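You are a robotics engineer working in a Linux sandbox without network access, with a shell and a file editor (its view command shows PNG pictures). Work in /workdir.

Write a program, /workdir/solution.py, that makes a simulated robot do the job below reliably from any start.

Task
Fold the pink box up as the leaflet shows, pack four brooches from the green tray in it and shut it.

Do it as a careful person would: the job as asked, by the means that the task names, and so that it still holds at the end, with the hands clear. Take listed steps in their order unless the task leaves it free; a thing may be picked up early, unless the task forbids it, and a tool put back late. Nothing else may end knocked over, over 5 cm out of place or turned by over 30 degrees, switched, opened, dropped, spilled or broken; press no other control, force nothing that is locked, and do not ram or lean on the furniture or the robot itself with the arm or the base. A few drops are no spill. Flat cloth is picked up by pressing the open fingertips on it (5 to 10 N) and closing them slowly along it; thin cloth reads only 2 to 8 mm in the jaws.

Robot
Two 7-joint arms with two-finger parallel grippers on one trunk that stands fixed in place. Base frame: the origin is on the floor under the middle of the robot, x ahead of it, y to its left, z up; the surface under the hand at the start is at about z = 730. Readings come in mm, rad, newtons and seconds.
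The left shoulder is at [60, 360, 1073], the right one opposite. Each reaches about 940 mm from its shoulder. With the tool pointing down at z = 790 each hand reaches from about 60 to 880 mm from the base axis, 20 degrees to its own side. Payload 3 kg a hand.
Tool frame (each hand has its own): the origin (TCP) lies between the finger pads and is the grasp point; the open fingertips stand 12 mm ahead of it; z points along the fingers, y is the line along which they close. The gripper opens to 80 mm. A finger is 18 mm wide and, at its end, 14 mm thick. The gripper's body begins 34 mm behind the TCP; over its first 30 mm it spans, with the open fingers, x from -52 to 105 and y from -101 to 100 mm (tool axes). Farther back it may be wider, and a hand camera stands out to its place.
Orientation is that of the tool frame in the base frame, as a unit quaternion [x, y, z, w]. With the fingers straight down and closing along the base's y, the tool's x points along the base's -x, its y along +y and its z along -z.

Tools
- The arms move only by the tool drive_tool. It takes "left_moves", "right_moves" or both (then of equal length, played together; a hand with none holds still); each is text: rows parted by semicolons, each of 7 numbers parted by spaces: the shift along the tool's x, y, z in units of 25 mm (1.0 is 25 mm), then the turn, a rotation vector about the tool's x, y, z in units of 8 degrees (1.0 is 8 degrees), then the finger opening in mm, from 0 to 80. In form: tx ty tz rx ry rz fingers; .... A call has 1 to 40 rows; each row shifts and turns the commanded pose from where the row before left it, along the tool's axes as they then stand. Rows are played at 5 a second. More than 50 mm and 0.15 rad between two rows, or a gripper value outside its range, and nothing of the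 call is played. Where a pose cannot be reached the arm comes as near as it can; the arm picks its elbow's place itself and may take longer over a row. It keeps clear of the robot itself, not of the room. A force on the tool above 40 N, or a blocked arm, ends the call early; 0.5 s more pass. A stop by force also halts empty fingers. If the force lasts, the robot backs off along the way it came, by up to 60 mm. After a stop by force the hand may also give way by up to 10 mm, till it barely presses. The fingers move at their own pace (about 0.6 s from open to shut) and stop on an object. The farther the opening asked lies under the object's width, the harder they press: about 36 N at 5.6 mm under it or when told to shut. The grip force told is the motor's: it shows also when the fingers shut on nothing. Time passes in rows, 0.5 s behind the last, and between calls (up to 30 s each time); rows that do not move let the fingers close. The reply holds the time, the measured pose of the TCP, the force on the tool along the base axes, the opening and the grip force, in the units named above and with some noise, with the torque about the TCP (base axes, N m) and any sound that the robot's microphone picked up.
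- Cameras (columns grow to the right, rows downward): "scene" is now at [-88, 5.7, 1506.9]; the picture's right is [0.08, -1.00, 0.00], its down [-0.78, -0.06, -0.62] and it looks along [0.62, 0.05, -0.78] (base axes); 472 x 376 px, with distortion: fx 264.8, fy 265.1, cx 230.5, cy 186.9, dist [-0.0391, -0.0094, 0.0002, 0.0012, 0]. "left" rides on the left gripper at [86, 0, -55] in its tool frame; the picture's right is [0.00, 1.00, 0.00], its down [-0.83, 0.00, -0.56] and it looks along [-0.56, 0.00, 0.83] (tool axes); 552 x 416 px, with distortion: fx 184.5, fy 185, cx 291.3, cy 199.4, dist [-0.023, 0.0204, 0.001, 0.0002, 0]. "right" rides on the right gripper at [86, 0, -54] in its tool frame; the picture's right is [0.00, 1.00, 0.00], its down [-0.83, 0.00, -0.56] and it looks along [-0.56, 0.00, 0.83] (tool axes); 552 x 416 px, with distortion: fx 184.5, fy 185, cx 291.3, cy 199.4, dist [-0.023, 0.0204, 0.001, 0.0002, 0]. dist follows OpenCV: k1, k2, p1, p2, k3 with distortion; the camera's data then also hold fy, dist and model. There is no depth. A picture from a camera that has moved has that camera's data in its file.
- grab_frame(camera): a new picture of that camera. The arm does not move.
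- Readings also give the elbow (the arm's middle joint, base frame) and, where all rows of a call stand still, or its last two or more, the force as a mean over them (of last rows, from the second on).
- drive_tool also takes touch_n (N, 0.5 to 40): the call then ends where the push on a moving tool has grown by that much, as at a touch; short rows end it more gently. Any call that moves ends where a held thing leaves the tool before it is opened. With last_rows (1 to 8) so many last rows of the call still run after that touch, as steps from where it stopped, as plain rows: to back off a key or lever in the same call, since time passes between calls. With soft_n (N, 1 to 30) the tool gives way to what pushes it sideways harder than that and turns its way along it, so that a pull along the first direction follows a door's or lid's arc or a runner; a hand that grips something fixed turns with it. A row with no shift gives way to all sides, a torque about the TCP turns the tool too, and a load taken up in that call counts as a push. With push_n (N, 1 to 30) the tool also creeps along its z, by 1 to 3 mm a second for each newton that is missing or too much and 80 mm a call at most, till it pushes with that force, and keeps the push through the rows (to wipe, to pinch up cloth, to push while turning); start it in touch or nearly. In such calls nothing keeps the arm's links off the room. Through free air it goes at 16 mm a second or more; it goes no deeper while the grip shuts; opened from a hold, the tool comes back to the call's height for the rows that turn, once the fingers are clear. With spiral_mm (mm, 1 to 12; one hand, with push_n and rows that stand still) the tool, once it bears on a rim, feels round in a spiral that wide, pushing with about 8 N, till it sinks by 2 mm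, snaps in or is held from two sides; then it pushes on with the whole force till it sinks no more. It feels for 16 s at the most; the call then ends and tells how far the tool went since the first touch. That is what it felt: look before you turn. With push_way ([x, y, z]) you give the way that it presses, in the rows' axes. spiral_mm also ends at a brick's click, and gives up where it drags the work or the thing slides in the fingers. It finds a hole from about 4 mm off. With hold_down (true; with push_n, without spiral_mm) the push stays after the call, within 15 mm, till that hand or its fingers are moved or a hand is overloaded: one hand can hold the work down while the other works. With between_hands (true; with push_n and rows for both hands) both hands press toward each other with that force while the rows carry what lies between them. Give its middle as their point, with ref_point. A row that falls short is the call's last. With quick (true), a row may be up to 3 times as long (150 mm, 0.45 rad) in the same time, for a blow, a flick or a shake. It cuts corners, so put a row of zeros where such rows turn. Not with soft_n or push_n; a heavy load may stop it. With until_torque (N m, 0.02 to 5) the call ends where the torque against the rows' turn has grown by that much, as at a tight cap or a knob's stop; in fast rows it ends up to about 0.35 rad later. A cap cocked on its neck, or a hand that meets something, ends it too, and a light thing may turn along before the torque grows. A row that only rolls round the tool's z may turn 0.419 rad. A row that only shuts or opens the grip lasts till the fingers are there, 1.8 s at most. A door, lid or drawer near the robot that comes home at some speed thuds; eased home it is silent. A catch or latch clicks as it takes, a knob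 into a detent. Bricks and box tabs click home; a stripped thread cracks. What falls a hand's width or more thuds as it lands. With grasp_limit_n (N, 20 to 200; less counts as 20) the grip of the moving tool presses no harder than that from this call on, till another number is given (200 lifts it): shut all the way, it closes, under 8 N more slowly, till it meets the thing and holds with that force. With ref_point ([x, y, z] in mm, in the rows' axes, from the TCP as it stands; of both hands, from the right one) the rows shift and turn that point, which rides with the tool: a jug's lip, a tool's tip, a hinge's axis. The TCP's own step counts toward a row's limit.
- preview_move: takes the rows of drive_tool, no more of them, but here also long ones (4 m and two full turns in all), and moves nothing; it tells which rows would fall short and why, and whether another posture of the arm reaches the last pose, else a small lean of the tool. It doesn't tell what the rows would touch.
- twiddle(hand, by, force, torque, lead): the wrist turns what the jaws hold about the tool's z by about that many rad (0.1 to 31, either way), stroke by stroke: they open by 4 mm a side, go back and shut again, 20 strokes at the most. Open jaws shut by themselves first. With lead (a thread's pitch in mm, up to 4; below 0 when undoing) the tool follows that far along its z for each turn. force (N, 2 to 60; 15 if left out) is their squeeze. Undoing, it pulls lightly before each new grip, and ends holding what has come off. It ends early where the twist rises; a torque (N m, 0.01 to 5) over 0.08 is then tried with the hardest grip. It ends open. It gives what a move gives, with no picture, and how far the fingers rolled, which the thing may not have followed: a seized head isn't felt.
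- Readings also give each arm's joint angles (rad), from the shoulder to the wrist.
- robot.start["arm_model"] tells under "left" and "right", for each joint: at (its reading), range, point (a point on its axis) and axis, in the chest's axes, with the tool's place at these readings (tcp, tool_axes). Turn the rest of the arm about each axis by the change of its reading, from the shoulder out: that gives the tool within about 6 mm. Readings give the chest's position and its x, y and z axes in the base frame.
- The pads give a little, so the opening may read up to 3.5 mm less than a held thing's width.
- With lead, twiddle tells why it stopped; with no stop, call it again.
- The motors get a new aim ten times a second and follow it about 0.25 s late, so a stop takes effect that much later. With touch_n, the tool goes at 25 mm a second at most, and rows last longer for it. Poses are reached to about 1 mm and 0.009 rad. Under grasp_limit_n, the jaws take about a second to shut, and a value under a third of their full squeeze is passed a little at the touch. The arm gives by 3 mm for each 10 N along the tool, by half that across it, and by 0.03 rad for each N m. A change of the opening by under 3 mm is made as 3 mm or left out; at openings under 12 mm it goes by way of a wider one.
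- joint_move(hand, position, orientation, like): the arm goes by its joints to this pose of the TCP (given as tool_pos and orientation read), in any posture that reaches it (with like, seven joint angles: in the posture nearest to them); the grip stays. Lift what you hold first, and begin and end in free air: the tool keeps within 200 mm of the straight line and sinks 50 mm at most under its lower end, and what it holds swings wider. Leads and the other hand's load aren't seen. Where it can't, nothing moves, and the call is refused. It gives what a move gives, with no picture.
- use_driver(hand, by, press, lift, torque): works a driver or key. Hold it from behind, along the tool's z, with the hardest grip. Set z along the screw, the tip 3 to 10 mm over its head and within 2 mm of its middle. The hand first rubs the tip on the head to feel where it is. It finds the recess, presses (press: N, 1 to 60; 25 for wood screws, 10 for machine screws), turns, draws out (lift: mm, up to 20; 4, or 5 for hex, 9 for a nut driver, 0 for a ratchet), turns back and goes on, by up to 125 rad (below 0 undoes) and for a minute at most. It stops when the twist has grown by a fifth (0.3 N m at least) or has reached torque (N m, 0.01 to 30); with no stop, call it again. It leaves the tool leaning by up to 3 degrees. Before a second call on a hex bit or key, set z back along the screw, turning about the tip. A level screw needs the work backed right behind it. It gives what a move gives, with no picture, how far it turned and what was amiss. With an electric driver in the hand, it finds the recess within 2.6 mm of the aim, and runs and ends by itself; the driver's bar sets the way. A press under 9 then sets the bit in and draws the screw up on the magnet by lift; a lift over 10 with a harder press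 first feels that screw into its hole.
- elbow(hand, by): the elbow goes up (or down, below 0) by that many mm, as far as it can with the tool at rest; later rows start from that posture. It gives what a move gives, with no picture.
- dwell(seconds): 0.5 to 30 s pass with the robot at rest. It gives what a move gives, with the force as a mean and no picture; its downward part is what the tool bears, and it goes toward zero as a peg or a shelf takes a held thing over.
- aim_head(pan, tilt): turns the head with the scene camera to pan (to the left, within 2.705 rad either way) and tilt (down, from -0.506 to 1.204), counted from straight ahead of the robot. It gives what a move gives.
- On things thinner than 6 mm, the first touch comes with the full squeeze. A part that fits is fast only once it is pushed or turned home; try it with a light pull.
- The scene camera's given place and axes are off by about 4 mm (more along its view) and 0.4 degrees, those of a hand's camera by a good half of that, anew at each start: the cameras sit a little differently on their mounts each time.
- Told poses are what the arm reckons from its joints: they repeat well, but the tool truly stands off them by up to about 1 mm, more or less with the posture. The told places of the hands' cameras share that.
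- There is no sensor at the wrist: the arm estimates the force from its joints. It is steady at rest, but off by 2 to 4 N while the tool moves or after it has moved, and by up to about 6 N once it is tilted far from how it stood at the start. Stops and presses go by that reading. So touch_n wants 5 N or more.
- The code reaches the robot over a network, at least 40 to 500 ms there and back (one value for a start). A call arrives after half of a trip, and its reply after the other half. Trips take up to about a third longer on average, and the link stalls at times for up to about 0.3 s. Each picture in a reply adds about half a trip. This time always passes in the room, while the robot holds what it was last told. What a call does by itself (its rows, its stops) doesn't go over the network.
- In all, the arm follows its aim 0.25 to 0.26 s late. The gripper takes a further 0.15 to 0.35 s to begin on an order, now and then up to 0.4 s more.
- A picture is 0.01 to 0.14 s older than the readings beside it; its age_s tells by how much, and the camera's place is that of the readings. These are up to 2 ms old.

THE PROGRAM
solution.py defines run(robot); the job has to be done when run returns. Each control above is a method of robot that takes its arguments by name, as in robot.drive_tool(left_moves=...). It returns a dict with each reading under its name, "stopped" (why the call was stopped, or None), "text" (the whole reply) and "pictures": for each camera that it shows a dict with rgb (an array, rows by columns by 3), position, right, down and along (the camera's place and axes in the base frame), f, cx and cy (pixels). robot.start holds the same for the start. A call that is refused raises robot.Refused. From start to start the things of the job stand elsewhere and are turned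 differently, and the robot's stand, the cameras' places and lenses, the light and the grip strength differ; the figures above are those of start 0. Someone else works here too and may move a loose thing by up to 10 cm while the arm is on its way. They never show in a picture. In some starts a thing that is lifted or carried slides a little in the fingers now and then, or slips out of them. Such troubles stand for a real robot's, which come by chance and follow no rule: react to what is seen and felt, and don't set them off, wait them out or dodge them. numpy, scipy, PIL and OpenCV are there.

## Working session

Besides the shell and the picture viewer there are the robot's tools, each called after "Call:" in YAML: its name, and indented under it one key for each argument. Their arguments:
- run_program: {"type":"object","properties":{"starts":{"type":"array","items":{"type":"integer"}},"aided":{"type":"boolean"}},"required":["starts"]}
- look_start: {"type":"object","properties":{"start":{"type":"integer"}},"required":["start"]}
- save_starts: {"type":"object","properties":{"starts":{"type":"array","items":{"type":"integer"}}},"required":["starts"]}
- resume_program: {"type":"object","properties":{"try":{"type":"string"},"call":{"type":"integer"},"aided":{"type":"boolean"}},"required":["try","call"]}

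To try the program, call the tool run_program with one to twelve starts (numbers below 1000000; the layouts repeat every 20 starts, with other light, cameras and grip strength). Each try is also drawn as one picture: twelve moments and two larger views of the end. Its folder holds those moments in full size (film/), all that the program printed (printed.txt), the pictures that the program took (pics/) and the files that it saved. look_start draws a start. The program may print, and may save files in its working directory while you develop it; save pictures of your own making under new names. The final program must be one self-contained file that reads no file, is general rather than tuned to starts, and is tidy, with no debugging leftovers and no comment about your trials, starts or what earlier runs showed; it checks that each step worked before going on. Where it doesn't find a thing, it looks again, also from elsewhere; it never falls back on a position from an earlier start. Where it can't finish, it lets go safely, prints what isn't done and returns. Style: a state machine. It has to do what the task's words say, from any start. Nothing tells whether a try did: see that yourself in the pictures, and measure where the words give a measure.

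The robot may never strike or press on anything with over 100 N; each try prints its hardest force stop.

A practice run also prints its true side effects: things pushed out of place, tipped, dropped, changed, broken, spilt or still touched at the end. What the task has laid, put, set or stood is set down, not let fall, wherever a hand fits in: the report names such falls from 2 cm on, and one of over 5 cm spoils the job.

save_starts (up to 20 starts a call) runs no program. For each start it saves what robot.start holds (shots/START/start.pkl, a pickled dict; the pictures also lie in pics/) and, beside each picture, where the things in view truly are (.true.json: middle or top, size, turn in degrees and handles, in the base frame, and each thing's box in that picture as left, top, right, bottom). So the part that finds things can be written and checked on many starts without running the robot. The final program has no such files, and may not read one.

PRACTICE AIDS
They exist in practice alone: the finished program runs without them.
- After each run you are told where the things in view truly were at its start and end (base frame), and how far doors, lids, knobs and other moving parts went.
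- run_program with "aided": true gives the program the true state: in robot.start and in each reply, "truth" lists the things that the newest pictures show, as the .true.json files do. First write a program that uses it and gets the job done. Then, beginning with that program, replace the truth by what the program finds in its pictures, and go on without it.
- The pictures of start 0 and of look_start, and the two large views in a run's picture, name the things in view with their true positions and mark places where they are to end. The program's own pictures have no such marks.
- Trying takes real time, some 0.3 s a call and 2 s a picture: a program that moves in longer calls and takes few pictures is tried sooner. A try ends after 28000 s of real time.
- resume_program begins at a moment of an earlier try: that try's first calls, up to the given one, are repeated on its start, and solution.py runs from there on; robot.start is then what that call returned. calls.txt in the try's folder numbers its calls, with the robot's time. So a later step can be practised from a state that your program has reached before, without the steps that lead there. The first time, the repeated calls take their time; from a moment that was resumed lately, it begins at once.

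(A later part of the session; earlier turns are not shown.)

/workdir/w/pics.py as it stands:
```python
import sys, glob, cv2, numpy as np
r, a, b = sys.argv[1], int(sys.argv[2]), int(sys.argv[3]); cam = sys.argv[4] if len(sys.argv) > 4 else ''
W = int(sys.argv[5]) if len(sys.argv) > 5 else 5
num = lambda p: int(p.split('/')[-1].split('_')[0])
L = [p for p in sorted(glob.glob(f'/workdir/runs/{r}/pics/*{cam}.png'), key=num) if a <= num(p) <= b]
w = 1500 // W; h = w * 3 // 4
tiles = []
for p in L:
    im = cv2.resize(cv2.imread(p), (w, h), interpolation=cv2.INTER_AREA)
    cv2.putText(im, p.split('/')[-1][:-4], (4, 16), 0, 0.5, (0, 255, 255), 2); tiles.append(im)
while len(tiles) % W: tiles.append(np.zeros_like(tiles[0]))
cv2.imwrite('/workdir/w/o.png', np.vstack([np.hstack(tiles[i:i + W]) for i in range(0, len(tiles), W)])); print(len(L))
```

```bash
cd /workdir; cat src/d_job.py
```

```text
# ------------------------------------------------------------------ the job

BROOCHES = 4
HEAD_AIMS = ((0.3, 0.9), (-0.15, 0.9), (0.1, 0.9), (0.1, 1.1))
LOCKED = dict.fromkeys([*ROLLED, *map(side_name, SIDES), *(ear_name(side, -1) for side in SIDES)], 89.5)
Crease = namedtuple('Crease', 'name depth outward lifter pusher')


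class Job:
    """A state machine: each state does one step, and 'assess' looks at the result and picks the next.

    A state is a method with its arguments; each may be tried TRIES times before the job is given up.
    """

    TRIES = 7

    def __init__(self, robot):
        self.robot, self.arms = robot, Arms(robot)
        over_table = (self.arms.aim['left'].position + self.arms.aim['right'].position) / 2
        self.cameras = {name: Camera(name, shot, over_table) for name, shot in robot.start['pictures'].items()}
        self.box = self.tray = self.table_edge = self.doubted = None
        self.calibrated = False
        self.touched, self.packed, self.missed = [], [], []
        self.tries = Counter()

    def run(self):
        state = (self.survey,)
        while state:
            self.tries[state] += state[0] != self.assess
            if self.tries[state] > self.TRIES:
                return self.give_up()
            try:
                state = state[0](*state[1:])
            except Setback as setback:
                print(f'{state[0].__name__}: {setback}')
                self.let_go()
                state = (self.survey if state[0] in (self.survey, self.calibrate, self.assess) else self.assess,)

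    def let_go(self):
        """Set down what is carried, open the jaws and raise both hands."""
        arms = self.arms
        try:
            if self.holds_brooch():
                aim = arms.aim['right']
                arms.move(right=[lifted(aim, TABLE + 19 - aim.position[2])], step=4, touch_n=8, may_stop=True)
                self.release_brooch()
            for hand in HANDS.values():
                if arms.aim[hand].opening < 30 and arms.opening(hand) > 1:
                    arms.grip(hand, arms.opening(hand) + 20, may_stop=True)
            arms.move(**{hand: [lifted(aim, max(0, TABLE + 200 - aim.position[2]))]
                         for hand, aim in arms.aim.items()}, step=15, may_stop=True)
        except Setback as setback:
            print(f'let_go: {setback}')

    def give_up(self):
        self.let_go()
        steps = (('the box is not folded up', self.box and self.locked() and self.box['back wall'] > 15),
                 (f'only {len(self.packed)} of {BROOCHES} brooches are packed', len(self.packed) >= BROOCHES),
                 ('the lid is not shut', self.box and self.shut()))
        print('Not done:', '; '.join(what for what, done in steps if not done))

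    # ---- looking

    def view(self, name):
        return View(self.cameras[name], self.robot.grab_frame(camera=name)['pictures'][name])

    def survey(self):
        """Find the box, the tray and the table's edge in the head's picture; look elsewhere if that failed."""
        attempt = self.tries[self.survey,]
        if attempt > 1:
            aside = {hand: [Pose(vec(520, side * 430, TABLE + 300), DOWN, 80)] for side, hand in HANDS.items()}
            self.arms.move(**aside)
            self.arms.raise_elbow()
            pan, tilt = HEAD_AIMS[attempt % len(HEAD_AIMS)]
            self.robot.aim_head(pan=pan, tilt=tilt)
        view = self.view('scene')
        table_edge, tray = find_table_edge(view), find_tray(view)
        guess = self.box or Box({'x': table_edge + 200, 'y': 0, 'yaw': 0})
        box = fit_box([view], search_box([view], guess, 400, range(-180, 180, 4)), {}, reaches=(4, 3, 3))
        if agreement([view], box) < 0.5 or not len(tray):
            raise Setback('the box or the tray is not in sight')
        self.table_edge, self.tray, self.box = table_edge, tray, box
        return (self.assess if self.calibrated else self.calibrate,)

    def parked(self, axes=across(-1, 20)):
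        return self.box.tool((-20, -200, 160), axes)

    def make_way(self):
        self.arms.move(left=[self.box.tool((0, 300, 210), across(1, 0))])

    def overview(self):
        """Both hands' pictures of the box, the left one from above the part being worked on."""
        at_lid = self.locked() and self.box['back wall'] < 15
        above = self.box.tool((0, 160 if at_lid else 50, 210), across(1, 0))
        self.arms.move(right=[self.parked()])
        self.arms.move(left=[above] * 2)
        self.arms.raise_elbow()
        return [self.view('left'), self.view('right')]

    def locate(self):
        """Fit the box to new pictures; where it has moved far, look again from the new place."""
        for _ in range(3):
            views = self.overview()
            box = track_box(views, self.box, self.touched)
            if misfit(views[0], box) < 1 and agreement(views, box) > 0.55:
                self.box, moved = box, np.linalg.norm(box.origin - self.box.origin)
                if moved < 40:
                    self.touched = []
                    return views
            else:
                self.box = self.box.changed({key: box[key] for key in PLACE})
        raise Setback('the box is not where it was')

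    def seems_moved(self, hand, slack):
        """A last look before the touch, for someone may have moved the box; a place just checked again stands."""
        doubted, self.doubted = self.doubted, None
        if doubted is None or np.linalg.norm(doubted - self.box.origin) > 5:
            if misfit(self.view(hand), self.box, slack) > 1:
                self.doubted = self.box.origin
        return self.doubted is not None

    def confirm(self, hand='left'):
        if self.seems_moved(hand, 7):
            raise Setback('the box seems to have been moved')

    def calibrate(self):
        """Learn how the hands' cameras sit, from pictures of the flat blank taken from opposite sides."""
        cameras, views = [self.cameras[hand] for hand in HANDS.values()], []
        self.make_way()
        for pose in (self.box.tool((-10, -50, 190), DOWN), self.parked()):
            self.arms.move(right=[within_reach(-1, pose)] * 3)
            views.append(self.view('right'))
        for point, axes in (((0, 70, 210), across(-1, 0)), ((-10, 70, 210), DOWN), ((0, 50, 210), across(1, 0))):
            self.arms.move(left=[self.box.tool(point, axes)] * 3)
            views.append(self.view('left'))
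        box = search_box(views[-1:], self.box, 130, range(-30, 31, 3))
        box = fit_box(views, box, {}, cameras, reaches=(18, 12, 8, 5, 3, 3))
        if min(agreement([view], box) for view in views) < 0.65:
            for camera in cameras:
                camera.mount = np.zeros(6)
            raise Setback('the pictures of the blank disagree')
        self.box, self.calibrated = box, True
        return self.decide()

    # ---- deciding

    def locked(self):
        return self.box['front wall'] > 70

    def shut(self):
        return self.box['back wall'] > 80 and self.box['lid'] > 80

    def assess(self):
        views = self.locate()
        if self.locked():
            self.box = self.box.changed(LOCKED)
        if self.locked() and self.box['lid'] < 30:
            self.packed = self.brooches_inside(views[0])
        return self.decide()

    def decide(self):
        """The first step that is not done yet."""
        box = self.box
        if self.holds_brooch():
            return self.stow_brooch, len(self.packed)
        if self.locked() and self.arms.clicks < 2 and self.tries[self.press_tabs,] < 3:
            return (self.press_tabs,)
        if box['back wall'] < 15 and not self.well_placed():
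            return (self.slide_box if box[side_name(1)] > 60 else self.slide_blank,)
        if not self.locked():
            for side in SIDES:
                ears_in = max(box[ear_name(side, end)] for end in ENDS) > 20
                if box[side_name(side)] < 75 - 3 * self.tries[self.fold_side, side] and not ears_in:
                    return self.fold_side, side
            for side in SIDES:
                for end in (-1, 1):
                    if box[ear_name(side, end)] < 50:
                        return self.fold_ear, side, end
            return (self.lock_front,)
        if box['back wall'] < 15:
            for side in SIDES:
                if box[wing_name(side)] < 82:
                    return self.fold_wing, side
            if box['flap'] < 55:
                return (self.fold_flap,)
            return (self.raise_back_wall,)
        if len(self.packed) < BROOCHES:
            return self.fetch_brooch, len(self.packed)
        if not self.shut():
            return (self.shut_lid,)
        print('The box is folded, packed and shut.')
        return None

    def expect(self, folds):
        self.touched += [name for name in folds if name not in self.touched]
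        self.box = self.box.changed(folds)

    # ---- placing the box

    def work_place(self):
        """Square to the table's near edge, where both hands reach it, and clear of the tray."""
        least_x, least_y, room = (430, 90, 110) if self.locked() else (452, 160, 240)
        x = max(least_x, self.table_edge + 100)
        in_the_way = self.tray[self.tray[:, 0] < x + 160, 1]
        return self.box.changed({'x': x, 'y': max([least_y, *in_the_way + room]), 'yaw': 0})

    def well_placed(self):
        slack = 2 if self.box[side_name(1)] > 5 and not self.locked() or self.box[wing_name(1)] > 5 else 1
        shift = np.abs(self.work_place().origin - self.box.origin)
        return shift[0] < 12 * slack and shift[1] < 20 * slack and abs(self.box['yaw']) < 4 * slack

    def way_to_work_place(self):
        """The box's places on the way there, in short steps; it moves toward the tray last."""
        goal, places = self.work_place(), [self.box]
        for target in (goal.changed({'y': max(self.box['y'], goal['y'])}), goal):
            start = places[-1]
            count = int(np.linalg.norm(target.origin - start.origin) / 12 + abs(target['yaw'] - start['yaw']) / 3)
            places += [start.changed({key: start[key] + share * (target[key] - start[key]) for key in PLACE})
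                       for share in np.linspace(0, 1, count + 2)[1:]]
        return places

    def slide_blank(self):
        """Press on both ends of the blank and draw it to its work place."""
        arms, places = self.arms, self.way_to_work_place()

        def touch(boxes, z, deeper=(0, 0)):
            leans = 24, 8  # the right hand's camera has to clear the brooches
            return {HANDS[end]: [box.tool((0, v, z - more), across(end, lean), (9, 0, 12)) for box in boxes]
                    for end, v, lean, more in zip(HANDS, (190, -150), leans, deeper)}

        arms.move(**touch(places[:1], 70))
        self.confirm()
        arms.move(**touch(places[:1], 11), step=20)
        arms.settle('left', 'right')
        arms.move(**touch(places[:1], -1), step=3)
        deeper = [np.clip(2.5 - arms.lag(hand)[2], -3, 2) for hand in HANDS.values()]
        arms.move(**touch(places, -1, deeper), may_stop=True)
        self.box = min(places, key=lambda box: sum(np.linalg.norm(poses[0].position - arms.aim[hand].position)
                                                   for hand, poses in touch([box], 0).items()))
        arms.move(**{hand: [lifted(aim, 95)] for hand, aim in arms.aim.items()}, step=20)
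        return (self.assess,)

    def slide_box(self):
        """Take the box by its locked front wall, or else by its far side, and draw it to its work place."""
        arms, places = self.arms, self.way_to_work_place()
        hand, hold, opening = ('right', hold_front, 30) if self.locked() else ('left', hold_side, 44)
        if self.locked():
            self.make_way()
        arms.one(hand, [hold(self.box, opening, 90), hold(self.box, opening, 60)])
        self.confirm(hand)
        arms.settle(hand)
        arms.one(hand, [hold(self.box, opening)], step=20)
        self.pinch_wall(hand)
        arms.one(hand, [hold(box, 0) for box in places])
        self.box = places[-1]
        arms.grip(hand, opening)
        arms.one(hand, [hold(self.box, opening, 70)], step=20)
        return (self.assess,)

    # ---- creasing a panel

    def skim_height(self, crease):
        """Touch the card beside the hinge, to learn at what aim the fingertip just clears the table."""
        arms, at = self.arms, crease.lifter
        arms.move(left=[at(-14, 10)], step=30)
        arms.settle('left')
        arms.move(left=[at(-14, 0)], step=2)
        skim = arms.lag('left')[2] - CARD + 1
        arms.move(left=[at(-14, 8), at(crease.depth + 9, 8)], step=12)
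        return skim

    def lift_edge(self, crease, skim):
        """Feel for a flat panel's free edge, and lift it on the fingertip until the fold has set."""
        arms, depth, at = self.arms, crease.depth, crease.lifter
        z = skim - arms.lag('left')[2]
        arms.move(left=[at(depth + 9, z + 2), at(depth + 7, z)], step=1.5)
        free_lag, free_force, push = arms.lag('left'), arms.force('left'), 0
        for out in np.arange(depth + 5, depth - 13, -2):
            if push < 3:
                z -= 0.6 * np.clip(z + arms.lag('left')[2] - skim, -1, 1)
            arms.move(left=[at(out, z)], step=2)
            push = (arms.force('left') - free_force + 4.5 * (arms.lag('left') - free_lag)) @ crease.outward / 2
            if push > 7:
                break
        else:
            raise Setback(f'the edge of the {crease.name} was not felt')
        give = arms.lag('left') @ crease.outward
        hinge = out + give - depth
        near = crease.outward[0] < -0.5  # the holding arm yields most to a push away from the robot
        bites = (3.5, 6, 7) if near else (3.5, 4.5, 5)
        arms.move(left=[at(*on_panel(hinge, depth - np.interp(angle, (0, 12, 56), bites), angle, z))
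                        for angle in (0, 2, *range(6, 57, 5))])
        bearing = arms.force('left')
        arms.move(left=[at(*on_panel(hinge, depth + 9, 50)), at(hinge + depth + 18, 30)], step=8)
        if (bearing - arms.force('left')) @ crease.outward < 3:
            raise Setback(f'the edge of the {crease.name} has slipped off the finger')
        return hinge - 1

    def crease(self, crease, holder, press, finish):
        """Fold a panel up and past its place, for it springs back, while the right hand holds the card down."""
        arms, depth, at = self.arms, crease.depth, crease.pusher
        flat = self.box[crease.name] < 18
        arms.move(left=[crease.lifter(-14, 80) if flat else at(depth + 18, 80)],
                  right=[self.parked(self.box.axes.T @ holder.axes)])
        self.confirm()
        self.touched.append(crease.name)
        skim = self.skim_height(crease) if flat else None
        arms.move(right=[lifted(holder, height) for height in (55, 40, 25, 8)])
        arms.settle('right')
        arms.move(right=[lifted(holder, -press)], step=3)
        hinge = self.lift_edge(crease, skim) if flat else 0
< truncated lines 312-439 >
...((TAB, v, z), along(-1, lean), (0, 14, 12))

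        def raising(angle):
            lean = np.interp(angle, [8, 14, 22, 30], [5, 13, 20, 25])
            out, up = 104 * way(angle) - 10.5 * way(90 - lean)
            return finger(-WALL_HINGE - out, up, lean)

        arms.move(left=[hold_side(box, 44, 60)], right=[finger(-195, 120, 5), finger(-195, 70, 5)])
        self.confirm()
        self.touched += ROLLED
        arms.settle('left', 'right')
        arms.move(left=[hold_side(box, 44)], right=[finger(-190, 15, 5)], step=20)
        self.pinch_wall('left')
        arms.move(left=[hold_side(box, 0, 20)], right=[finger(-186, 4, 5)], step=5)
        arms.move(right=[raising(8)], step=3)
        arms.move(left=[hold_side(box, 0, up) for up in np.linspace(18, -1, 8)],
                  right=[raising(angle) for angle in range(9, 31, 3)])
        arms.move(right=[raising(angle) for angle in range(33, 76, 3)])
        arms.move(right=[finger(-72.5, 82, 25)], step=4)
        arms.move(right=[self.rolling(angle) for angle in range(85, -1, -5)])

    def right_front_wall(self):
        """Push a front wall that is already curled over back upright, against the other hand's hold."""
        arms, box = self.arms, self.box

        def finger(v, z):
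            return box.tool((TAB, v, z), along(-1, 25), (0, -31, 12), 62)

        arms.move(left=[hold_side(box, 44, 60)], right=[finger(-115, 120), finger(-115, 80)])
        self.confirm()
        self.touched += ROLLED
        arms.settle('left', 'right')
        arms.move(left=[hold_side(box, 44)], right=[finger(-115, 40)], step=20)
        self.pinch_wall('left')
        arms.move(right=[finger(-90, 40), finger(-73.5, 38), self.rolling(0)], step=4)

    def over_tab(self, v, z, opening):
        return self.box.tool((TAB, v, z), DOWN, opening=opening)

    def roll_inner_wall(self):
        """Swing the inner wall down and squeeze it against the front wall; its tabs slide over the base."""
        arms, jaws = self.arms, self.over_tab
        for first in (-5, -35):
            arc = [self.rolling(angle) for angle in range(first, first - 30, -5)]
            if not arms.move(right=arc, may_stop=True):
                arms.move(right=arc[-1:], step=5)
        for z in (15, 10, 8, 8, 8):
            arms.move(right=[jaws(-68, z, 0)] * 4, step=3, may_stop=True)
            if 7 < arms.opening('right') < 10.7:
                return self.seat_tabs(z)
            arms.move(right=[jaws(-62, z, 22)] * 4 + [jaws(-62, min(z, 10), 22)], step=3, may_stop=True)
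        arms.grip('right', 70, may_stop=True)
        raise Setback('the inner wall did not come upright')

    def seat_tabs(self, start):
        """Squeeze the tabs over their slots and bear on the wall's top with the palm, ever harder, till both click."""
        arms = self.arms

        def jaws(z, opening, rows=1):
            return [self.over_tab(-67.5, z, opening)] * rows

        arms.move(right=jaws(start, 12.5, 3) + jaws(6, 12.5), step=2, may_stop=True)
        for high, z in ((6, 2), (2, -2), (-2, -5), (-5, -9), (11, -9), (-9, -9), (11, -9), (-9, -9)):
            squeeze = jaws(high, 12.5) + jaws(high, 0, 3) + jaws(high, 12.5, 3) if arms.clicks < 2 else []
            arms.move(right=squeeze + jaws(z - 0.5, 12.5) + jaws(z, 12.5), step=2, may_stop=True)
            if arms.clicks >= 2 and z <= -9:
                break
        arms.move(right=jaws(8, 12.5) + jaws(10, 80, 3) + jaws(90, 80), step=15)

    def press_tabs(self):
        """The tabs have not clicked: take the front wall between the jaws anew."""
        arms, jaws = self.arms, self.over_tab
        self.make_way()
        arms.move(right=[jaws(-66, 110, 44), jaws(-66, 75, 44)])
        self.confirm('right')
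        self.touched += ROLLED
        arms.settle('right')
        arms.move(right=[jaws(-60, 60, 44), jaws(-60, 12, 44), jaws(-68, 12, 0)], step=10)
        self.pinch_wall('right')
        self.seat_tabs(12)
        return (self.assess,)

    def raise_back_wall(self):
        """Tip the box by its front wall, slip a finger under the lid and swing lid and back wall up."""
        arms, box = self.arms, self.box

        def hold(tip, opening, up=0):
            return hold_front(box, opening, up, tip)

        def finger(v, z):
            return box.tool((100, v, z), across(1, 30), (-9, 0, 12), 80)

        def swing(angle):
            return finger(*vec(WALL_HINGE, 1.5) + np.interp(angle, [12, 60, 80], [168, 158, 150]) * way(angle))

        arms.move(left=[finger(285, 100)], right=[hold(0, 30, 90), hold(0, 30, 60)])
        self.confirm()
        self.touched += ['back wall', 'lid']
        arms.settle('left', 'right')
        arms.move(left=[finger(285, 35)], right=[hold(0, 30)], step=20)
        self.pinch_wall('right')
        arms.move(right=[hold(tip, 0) for tip in range(2, 16, 2)])
        arms.move(left=[finger(236, 35)], step=15)
        arms.move(right=[hold(tip, 0) for tip in range(12, -1, -2)])
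        arms.move(left=[swing(angle) for angle in range(16, 73, 4)])
        arms.move(left=[finger(v, z) for v, z in ((100, 120), (92, 90), (84, 65), (78, 60), (70, 58))], step=8)
        arms.move(left=[finger(100, 90), finger(160, 120), finger(230, 130), finger(250, 220)], step=15)
        arms.move(right=[hold(0, 30)] * 3 + [hold(0, 30, 70)], step=20)
        self.expect({'back wall': 36, 'lid': 0})
        return (self.assess,)

    # ---- packing

    def is_inside(self, place):
        u, v, _ = self.box.to_box(place)
        return abs(u) < SIDE_HINGE and abs(v) < WALL_HINGE

    def brooches_inside(self, view):
        return [self.box.to_box(place)[:2] for place in find_brooches(view, self.box.origin, 110)
                if self.is_inside(place)]

    def holds_brooch(self):
        return self.arms.aim['right'].opening < 10 and 17 < self.arms.opening('right') < 42

    def loose_brooches(self, view, around, reach):
        return [place for place in find_brooches(view, around, reach)
                if not self.is_inside(place) and place[0] > self.table_edge]

    def search_brooches(self):
        """Look down on the tray, and failing that round about it, for brooches that are not in the box."""
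        tray = vec(*self.tray.mean(0), TABLE)
        for over in (tray, (tray + self.box.origin) / 2, self.box.origin, tray - vec(0, 120, 0)):
            self.arms.move(right=[fingers_down(over, 190, 48)])
            for name, reach in (('right', 220), ('scene', 300)):
                places = self.loose_brooches(self.view(name), over, reach)
                if places:
                    return places
        raise Setback('no loose brooch is in sight')

    def finger_room(self, place, yaw, places):
        """How far the open fingers stay from the other brooches and from the box."""
        room = [12]
        for finger in (place + turn_about((0, 0, 1), yaw) @ vec(0, 31 * side, 0) for side in SIDES):
            room += [np.linalg.norm(other - finger) - BROOCH_RADIUS - 10 for other in places if other is not place]
            room.append(max(np.abs(self.box.to_box(finger)[:2]) - (SIDE_HINGE, WALL_HINGE)) - 22)
        return min(room)

    def fetch_brooch(self, number):
        """Take the brooch that was missed least and has the most room round it, after a close look on the way."""
        arms, yaws = self.arms, (0, 30, -30, 60, 90, -60)

        def promise(place):
            misses = sum(np.linalg.norm(place - missed) < 12 for missed in self.missed)
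            return -misses, max(self.finger_room(place, yaw, places) for yaw in yaws)

        self.make_way()
        places = self.search_brooches()
        place = max(places, key=promise)
        for _ in range(4):
            arms.move(right=[fingers_down(place + vec(25, 0, 0), 70, 48)])
            aimed, places = place, self.loose_brooches(self.view('right'), place, 130)
            if not places:
                break
            place = places[0]
            if np.linalg.norm(place - aimed) < 12:
                return self.grasp_brooch(place, max(yaws, key=lambda yaw: self.finger_room(place, yaw, places)), number)
        raise Setback('the brooch is not where it was')

    def grasp_brooch(self, place, yaw, number):
        arms = self.arms
        arms.settle('right')
        arms.move(right=[fingers_down(place, 62, 48, yaw), fingers_down(place, 36, 48, yaw)], step=20)
        arms.move(right=[fingers_down(place, 11, 48, yaw)], step=6)
        if arms.lag('right')[2] > 4:
            raise Setback('a finger has come down on something')
        arms.grip('right', 0)
        arms.move(right=[fingers_down(place, 42, 0, yaw)], step=12)
        if not self.holds_brooch():
            self.missed.append(place)
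            raise Setback('the brooch is not between the jaws')
        return self.stow_brooch, number

    def free_place(self):
        """A place in the box, and the tool's axes there, with room for a brooch and both fingers."""
        sideways = [(0, 33), (0, -22)] + [(u, v) for u in (0, -24, 24) for v in range(-28, 34, 10)]
        lengthways = [(u, v) for v in (5, -8) for u in (44, -44, 22, -22)]
        places = [(vec(*at), across(-1, 0)) for at in sideways[:2]] + [(vec(*at), DOWN) for at in lengthways]
        places += [(vec(*at), across(-1, 0)) for at in sideways[2:]]

        def room(place):
            at, finger = place[0], 30 * place[1][:2, 1]
            return min([2] + [np.linalg.norm(other - spot) - BROOCH_RADIUS - size for other in self.packed
                              for spot, size in ((at, BROOCH_RADIUS), (at + finger, 10), (at - finger, 10))])

        return max(places, key=room)

    def stow_brooch(self, number):
        """Carry the brooch low up to the box, lift it over the front wall and set it down inside."""
        arms, (at, axes) = self.arms, self.free_place()

        def carry(*waypoints, step=30):
            arms.move(right=[self.box.tool(point, axes) for point in waypoints], step=step)
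            if not self.holds_brooch():
                raise Setback('the brooch has slipped out')

        self.make_way()
        if self.box.to_box(arms.aim['right'].position)[1] < -140:
            carry((20, -125, 42), (20, -115, 76), (*at, 76))
        else:
            arms.move(right=[lifted(arms.aim['right'], 34)], step=15)
            carry((*at, 76))
        if self.seems_moved('right', 12):
            return (self.assess,)
        arms.settle('right')
        carry((*at, 30), step=15)
        arms.move(right=[self.box.tool((*at, 9.5), axes)], step=4, touch_n=8, may_stop=True)
        self.release_brooch()
        arms.move(right=[lifted(arms.aim['right'], 70)], step=20)
        return (self.assess,)

    def release_brooch(self):
        """Open wider than the brooch's back, which is broader than the blossom that the jaws hold."""
        self.arms.grip('right', max(2 * BROOCH_RADIUS, self.arms.opening('right')) + 10, may_stop=True)

    # ---- shutting

    def shut_lid(self):
        """The left hand swings the lid over; the right one steadies the box, then tucks the flap in."""
        arms, box = self.arms, self.box
        foot = vec(WALL_HINGE, 1.5)
        hinge = foot + WALL_HEIGHT * way(89)

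        def swing(angle, radius):
            return box.tool((0, *foot + radius * way(angle)), along(1, 40), (0, -54, 12), 80)

        def push(angle):
            clear = 1.5 + max(0, 14 * way(140 - angle)[1])
            point = hinge + np.interp(angle, [95, 110, 135], [108, 98, 78]) * way(angle) + clear * way(angle - 90)
            return box.tool((6, *point), along(1, 40), (0, -40, 12), 80)

        def straddle(angle):
            back = foot + 40 * way(89) + 1.5 * way(-1)
            depth = 1.5 + (hinge - back) @ way(angle - 90)
            return box.tool((6, *back), along(1, 180 - angle + np.degrees(np.arcsin(depth / 80))), (0, 40, 12), 80)

        def steady(z, v=-68):
            return box.tool((0, v, z), across(-1, 40), (9, -47, 12), 80)

        def finger(v, z):
            return box.tool((-8, v, z), across(-1, 30), (-9, -47, 12), 80)

        def tuck(angle, fold, radius=24):
            return finger(*hinge + LID_LENGTH * way(angle) + radius * way(angle + fold) + 1.5 * way(angle + fold - 90))

        lead = box['back wall'] + box['lid'] * 0.7 - 9
        arms.move(left=[box.tool((0, 330, 210), along(1, 40), opening=80), swing(lead + 5, 215)],
                  right=[steady(140), steady(75)])
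        self.confirm('right')
        self.touched += ['back wall', 'lid']
        arms.settle('left', 'right')
        arms.move(left=[swing(lead, 168)], right=[steady(58)], step=15)
        arms.move(right=[steady(45)], step=3)
        arms.move(left=[swing(angle, np.interp(angle, [27, 60, 80], [168, 162, 160]))
                        for angle in np.arange(88, min(lead, 84), -4)[::-1]])
        arms.move(left=[push(angle) for angle in range(95, 136, 5)], step=10)
        arms.move(left=[straddle(angle) for angle in (140, 144, 148, 150)], step=4)
        arms.move(right=[steady(56), steady(66, -95), finger(-95, 100)], step=10)
        arms.move(left=[straddle(154)], right=[tuck(152, 60)], step=5)
        arms.move(right=[tuck(152, fold) for fold in range(67, 113, 5)], step=3)
        closing = range(154, 169, 2)
        arms.move(left=[straddle(angle + 2) for angle in closing],
                  right=[tuck(angle, 113, np.interp(angle, [152, 168], [26, 17])) for angle in closing])
        arms.move(right=[finger(-80, 70), finger(-140, 100)], step=8)
        arms.move(left=[straddle(angle) for angle in range(172, 186, 2)], step=2)
        end = arms.aim['left']
        arms.move(left=[end._replace(position=end.position + box.axes @ shift)
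                        for shift in (vec(0, 2, 4), vec(0, 4, 8), vec(0, 20, 70))], step=10)
        self.expect({'back wall': 90, 'lid': 92})
        self.box = self.box.changed({'flap': 88})
        return (self.assess,)


def hold_front(box, opening, up=0, tip=0):
    """The right hand's pose astride the locked front wall, with the box tipped up about that wall's foot."""
    turned = turn_about((1, 0, 0), tip)
    return box.tool(vec(0, -73, 0) + turned @ vec(0, 5, 34 + up), turned @ DOWN, (0, 0, 0), opening)


def hold_side(box, opening, up=0):
    """The left hand's pose astride the far side wall, leaning away from the other hand."""
    return box.tool((85, 42, 34 + up), turn_about((0, 1, 0), 6) @ across(1, 28), (0, 0, 0), opening)


def fingers_down(place, height, opening, yaw=0):
    """The pose with the fingertips this high over a place on the table."""
    return Pose(place + vec(0, 0, height + 12), turn_about((0, 0, 1), yaw) @ DOWN, opening)


def on_panel(hinge, radius, angle, up=0):
    """Outward and upward place of a point on the underside of a panel that stands at this angle."""
    cos, sin = way(angle)
    return hinge + radius * cos + sin, 1.5 + radius * sin - 1.5 * cos + up


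def run(robot):
    Job(robot).run()
```

```bash
cd /workdir; python3 w/pics.py 081_start125 316 370 right 4; sed -n '290,325p' runs/081_start125/calls.txt | cut -c1-170; head -3 runs/081_start127/calls.txt | cut -c1-200; ls runs/081_start127 | head -20
```

```text
12
290 533.6 s grab_frame
291 537.6 s drive_tool
292 540.6 s drive_tool
293 542.1 s drive_tool
294 544.0 s drive_tool
295 545.6 s drive_tool
296 547.0 s drive_tool
297 549.1 s drive_tool
298 551.1 s drive_tool
299 551.3 s grab_frame
300 551.7 s grab_frame
301 555.5 s drive_tool
302 558.7 s drive_tool
303 558.8 s grab_frame
304 560.4 s drive_tool
305 560.5 s grab_frame
306 562.1 s drive_tool
307 563.7 s drive_tool
308 565.9 s drive_tool
309 567.2 s drive_tool
310 568.0 s drive_tool
311 572.2 s drive_tool
312 572.3 s grab_frame
313 574.0 s drive_tool
314 575.9 s drive_tool
315 577.5 s drive_tool
316 578.9 s drive_tool
317 581.4 s drive_tool
318 583.4 s drive_tool
319 583.5 s grab_frame
320 583.7 s grab_frame
321 587.5 s drive_tool
322 591.2 s drive_tool
323 591.4 s grab_frame
324 593.2 s drive_tool
325 593.4 s grab_frame
1 0.2 s grab_frame
2 4.0 s drive_tool
3 7.0 s drive_tool
calls.txt
film
film.png
pics
printed.txt
solution.py
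```

View /workdir/w/o.png

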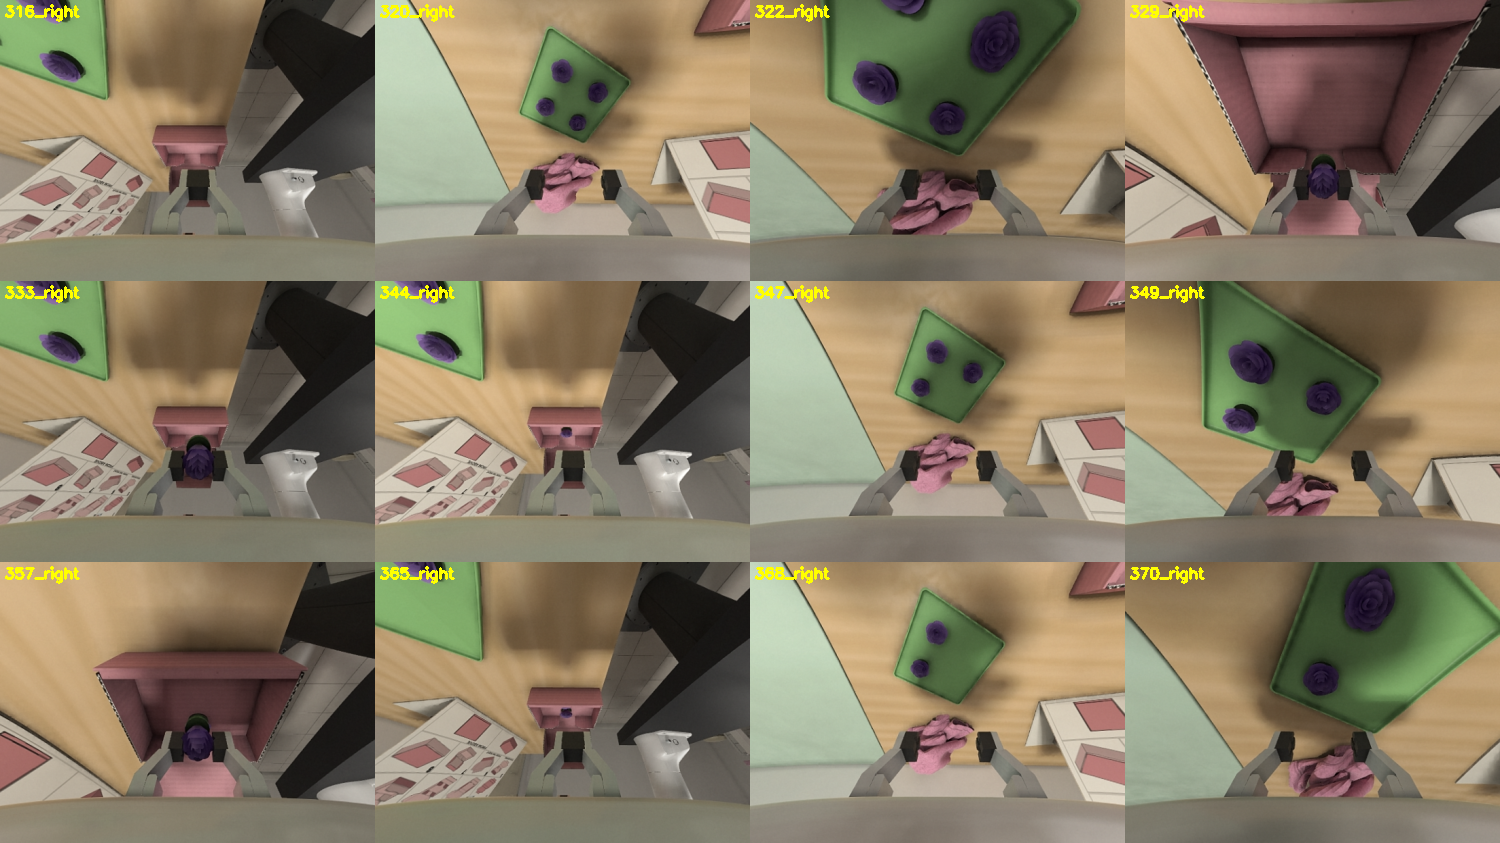

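```bash
cd /workdir; python3 w/pics.py 081_start125 370 430 '' 4
```

```text
15
```

View /workdir/w/o.png

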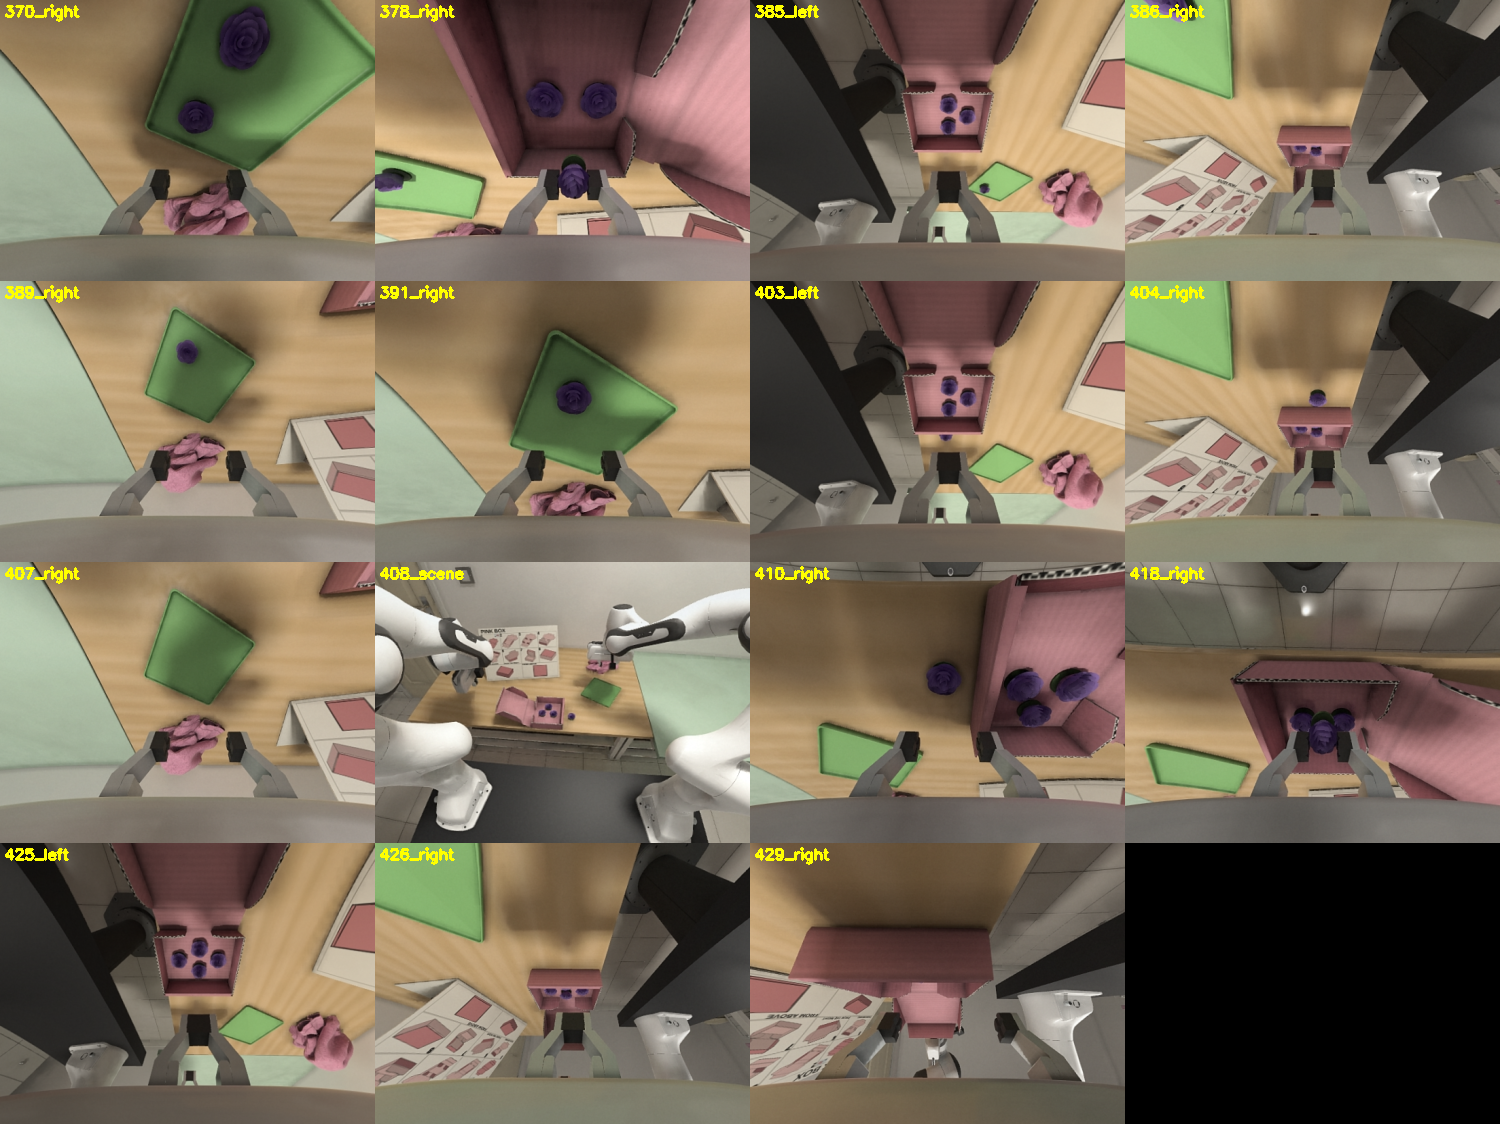

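```bash
cd /workdir; cmp solution.py runs/081_start125/solution.py && cmp solution.py runs/080_start130/solution.py && echo "same as tested"; grep -n -i -E "open\(|pickle|imwrite|imread|np\.load|np\.save|truth|debug|TODO|environ" solution.py; grep -n -E "^(import|from) " solution.py; grep -n "print(" solution.py; grep -n "#" solution.py | cut -c1-150 | head -60; python3 -m pyflakes solution.py 2>&1 | head; for r in runs/080_start* runs/081_start*; do echo "$r: $(grep -v 'folded, packed' $r/printed.txt | cut -c1-80 | tr '\n' '|')"; done
```

```text
same as tested
6:from collections import Counter, namedtuple
8:import cv2
9:import numpy as np
10:from scipy.spatial.transform import Rotation
532:                print(f'the elbow stays where it is ({refusal})')
577:                print(f'{state[0].__name__}: {setback}')
595:            print(f'let_go: {setback}')
602:        print('Not done:', '; '.join(what for what, done in steps if not done))
733:        print('The box is folded, packed and shut.')
43:# ------------------------------------------------------------------ the box
145:# --------------------------------------------------------------- perception
177:        paleness = np.clip((self.light[..., 0] - 205) / 40, 0, 0.9)  # a highlight washes the colour out
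313:    trust = [1 if cameras or view is views[0] else 0.2 for view in views]  # the first view is the one from above
423:        rimmed = mean(purple, BROOCH_RADIUS + 4) > 0.03  # a shadow on the tray has no petals of its own
440:# ------------------------------------------------------------------- motion
484:        if last.axes[:, 0] @ first.axes[:, 0] < -0.5:  # a half turn goes through the middle of the wrist's range
543:# ------------------------------------------------------------------ the job
604:    # ---- looking
687:    # ---- deciding
740:    # ---- placing the box
769:            leans = 24, 8  # the right hand's camera has to clear the brooches
802:    # ---- creasing a panel
831:        near = crease.outward[0] < -0.5  # the holding arm yields most to a push away from the robot
916:    # ---- ears and front wall
945:        gap, rest = (6, 90) if end == 1 else (15, 82)  # the front ears are to bear on the front wall
1092:    # ---- packing
1205:    # ---- shutting
python3.13: No module named pyflakes
runs/080_start130: 
runs/080_start131: fold_wing: the edge of the near wing has slipped off the finger|
runs/080_start132: 
runs/080_start133: 
runs/080_start134: 
runs/080_start135: fold_wing: the edge of the near wing has slipped off the finger|fold_wing: the box seems to have been moved|
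runs/080_start136: 
runs/080_start137: fold_side: the edge of the far side has slipped off the finger|
runs/080_start138: 
runs/080_start139: 
runs/081_start120: 
runs/081_start121: 
runs/081_start122: 
runs/081_start123: fold_side: the edge of the far side has slipped off the finger|fold_wing: the edge of the near wing has slipped off the finger|
runs/081_start124: 
runs/081_start125: stow_brooch: stopped in row 11 (right hand): the held thing left the tool; the c|
runs/081_start126: 
runs/081_start127: 
runs/081_start128: 
runs/081_start129: 
```

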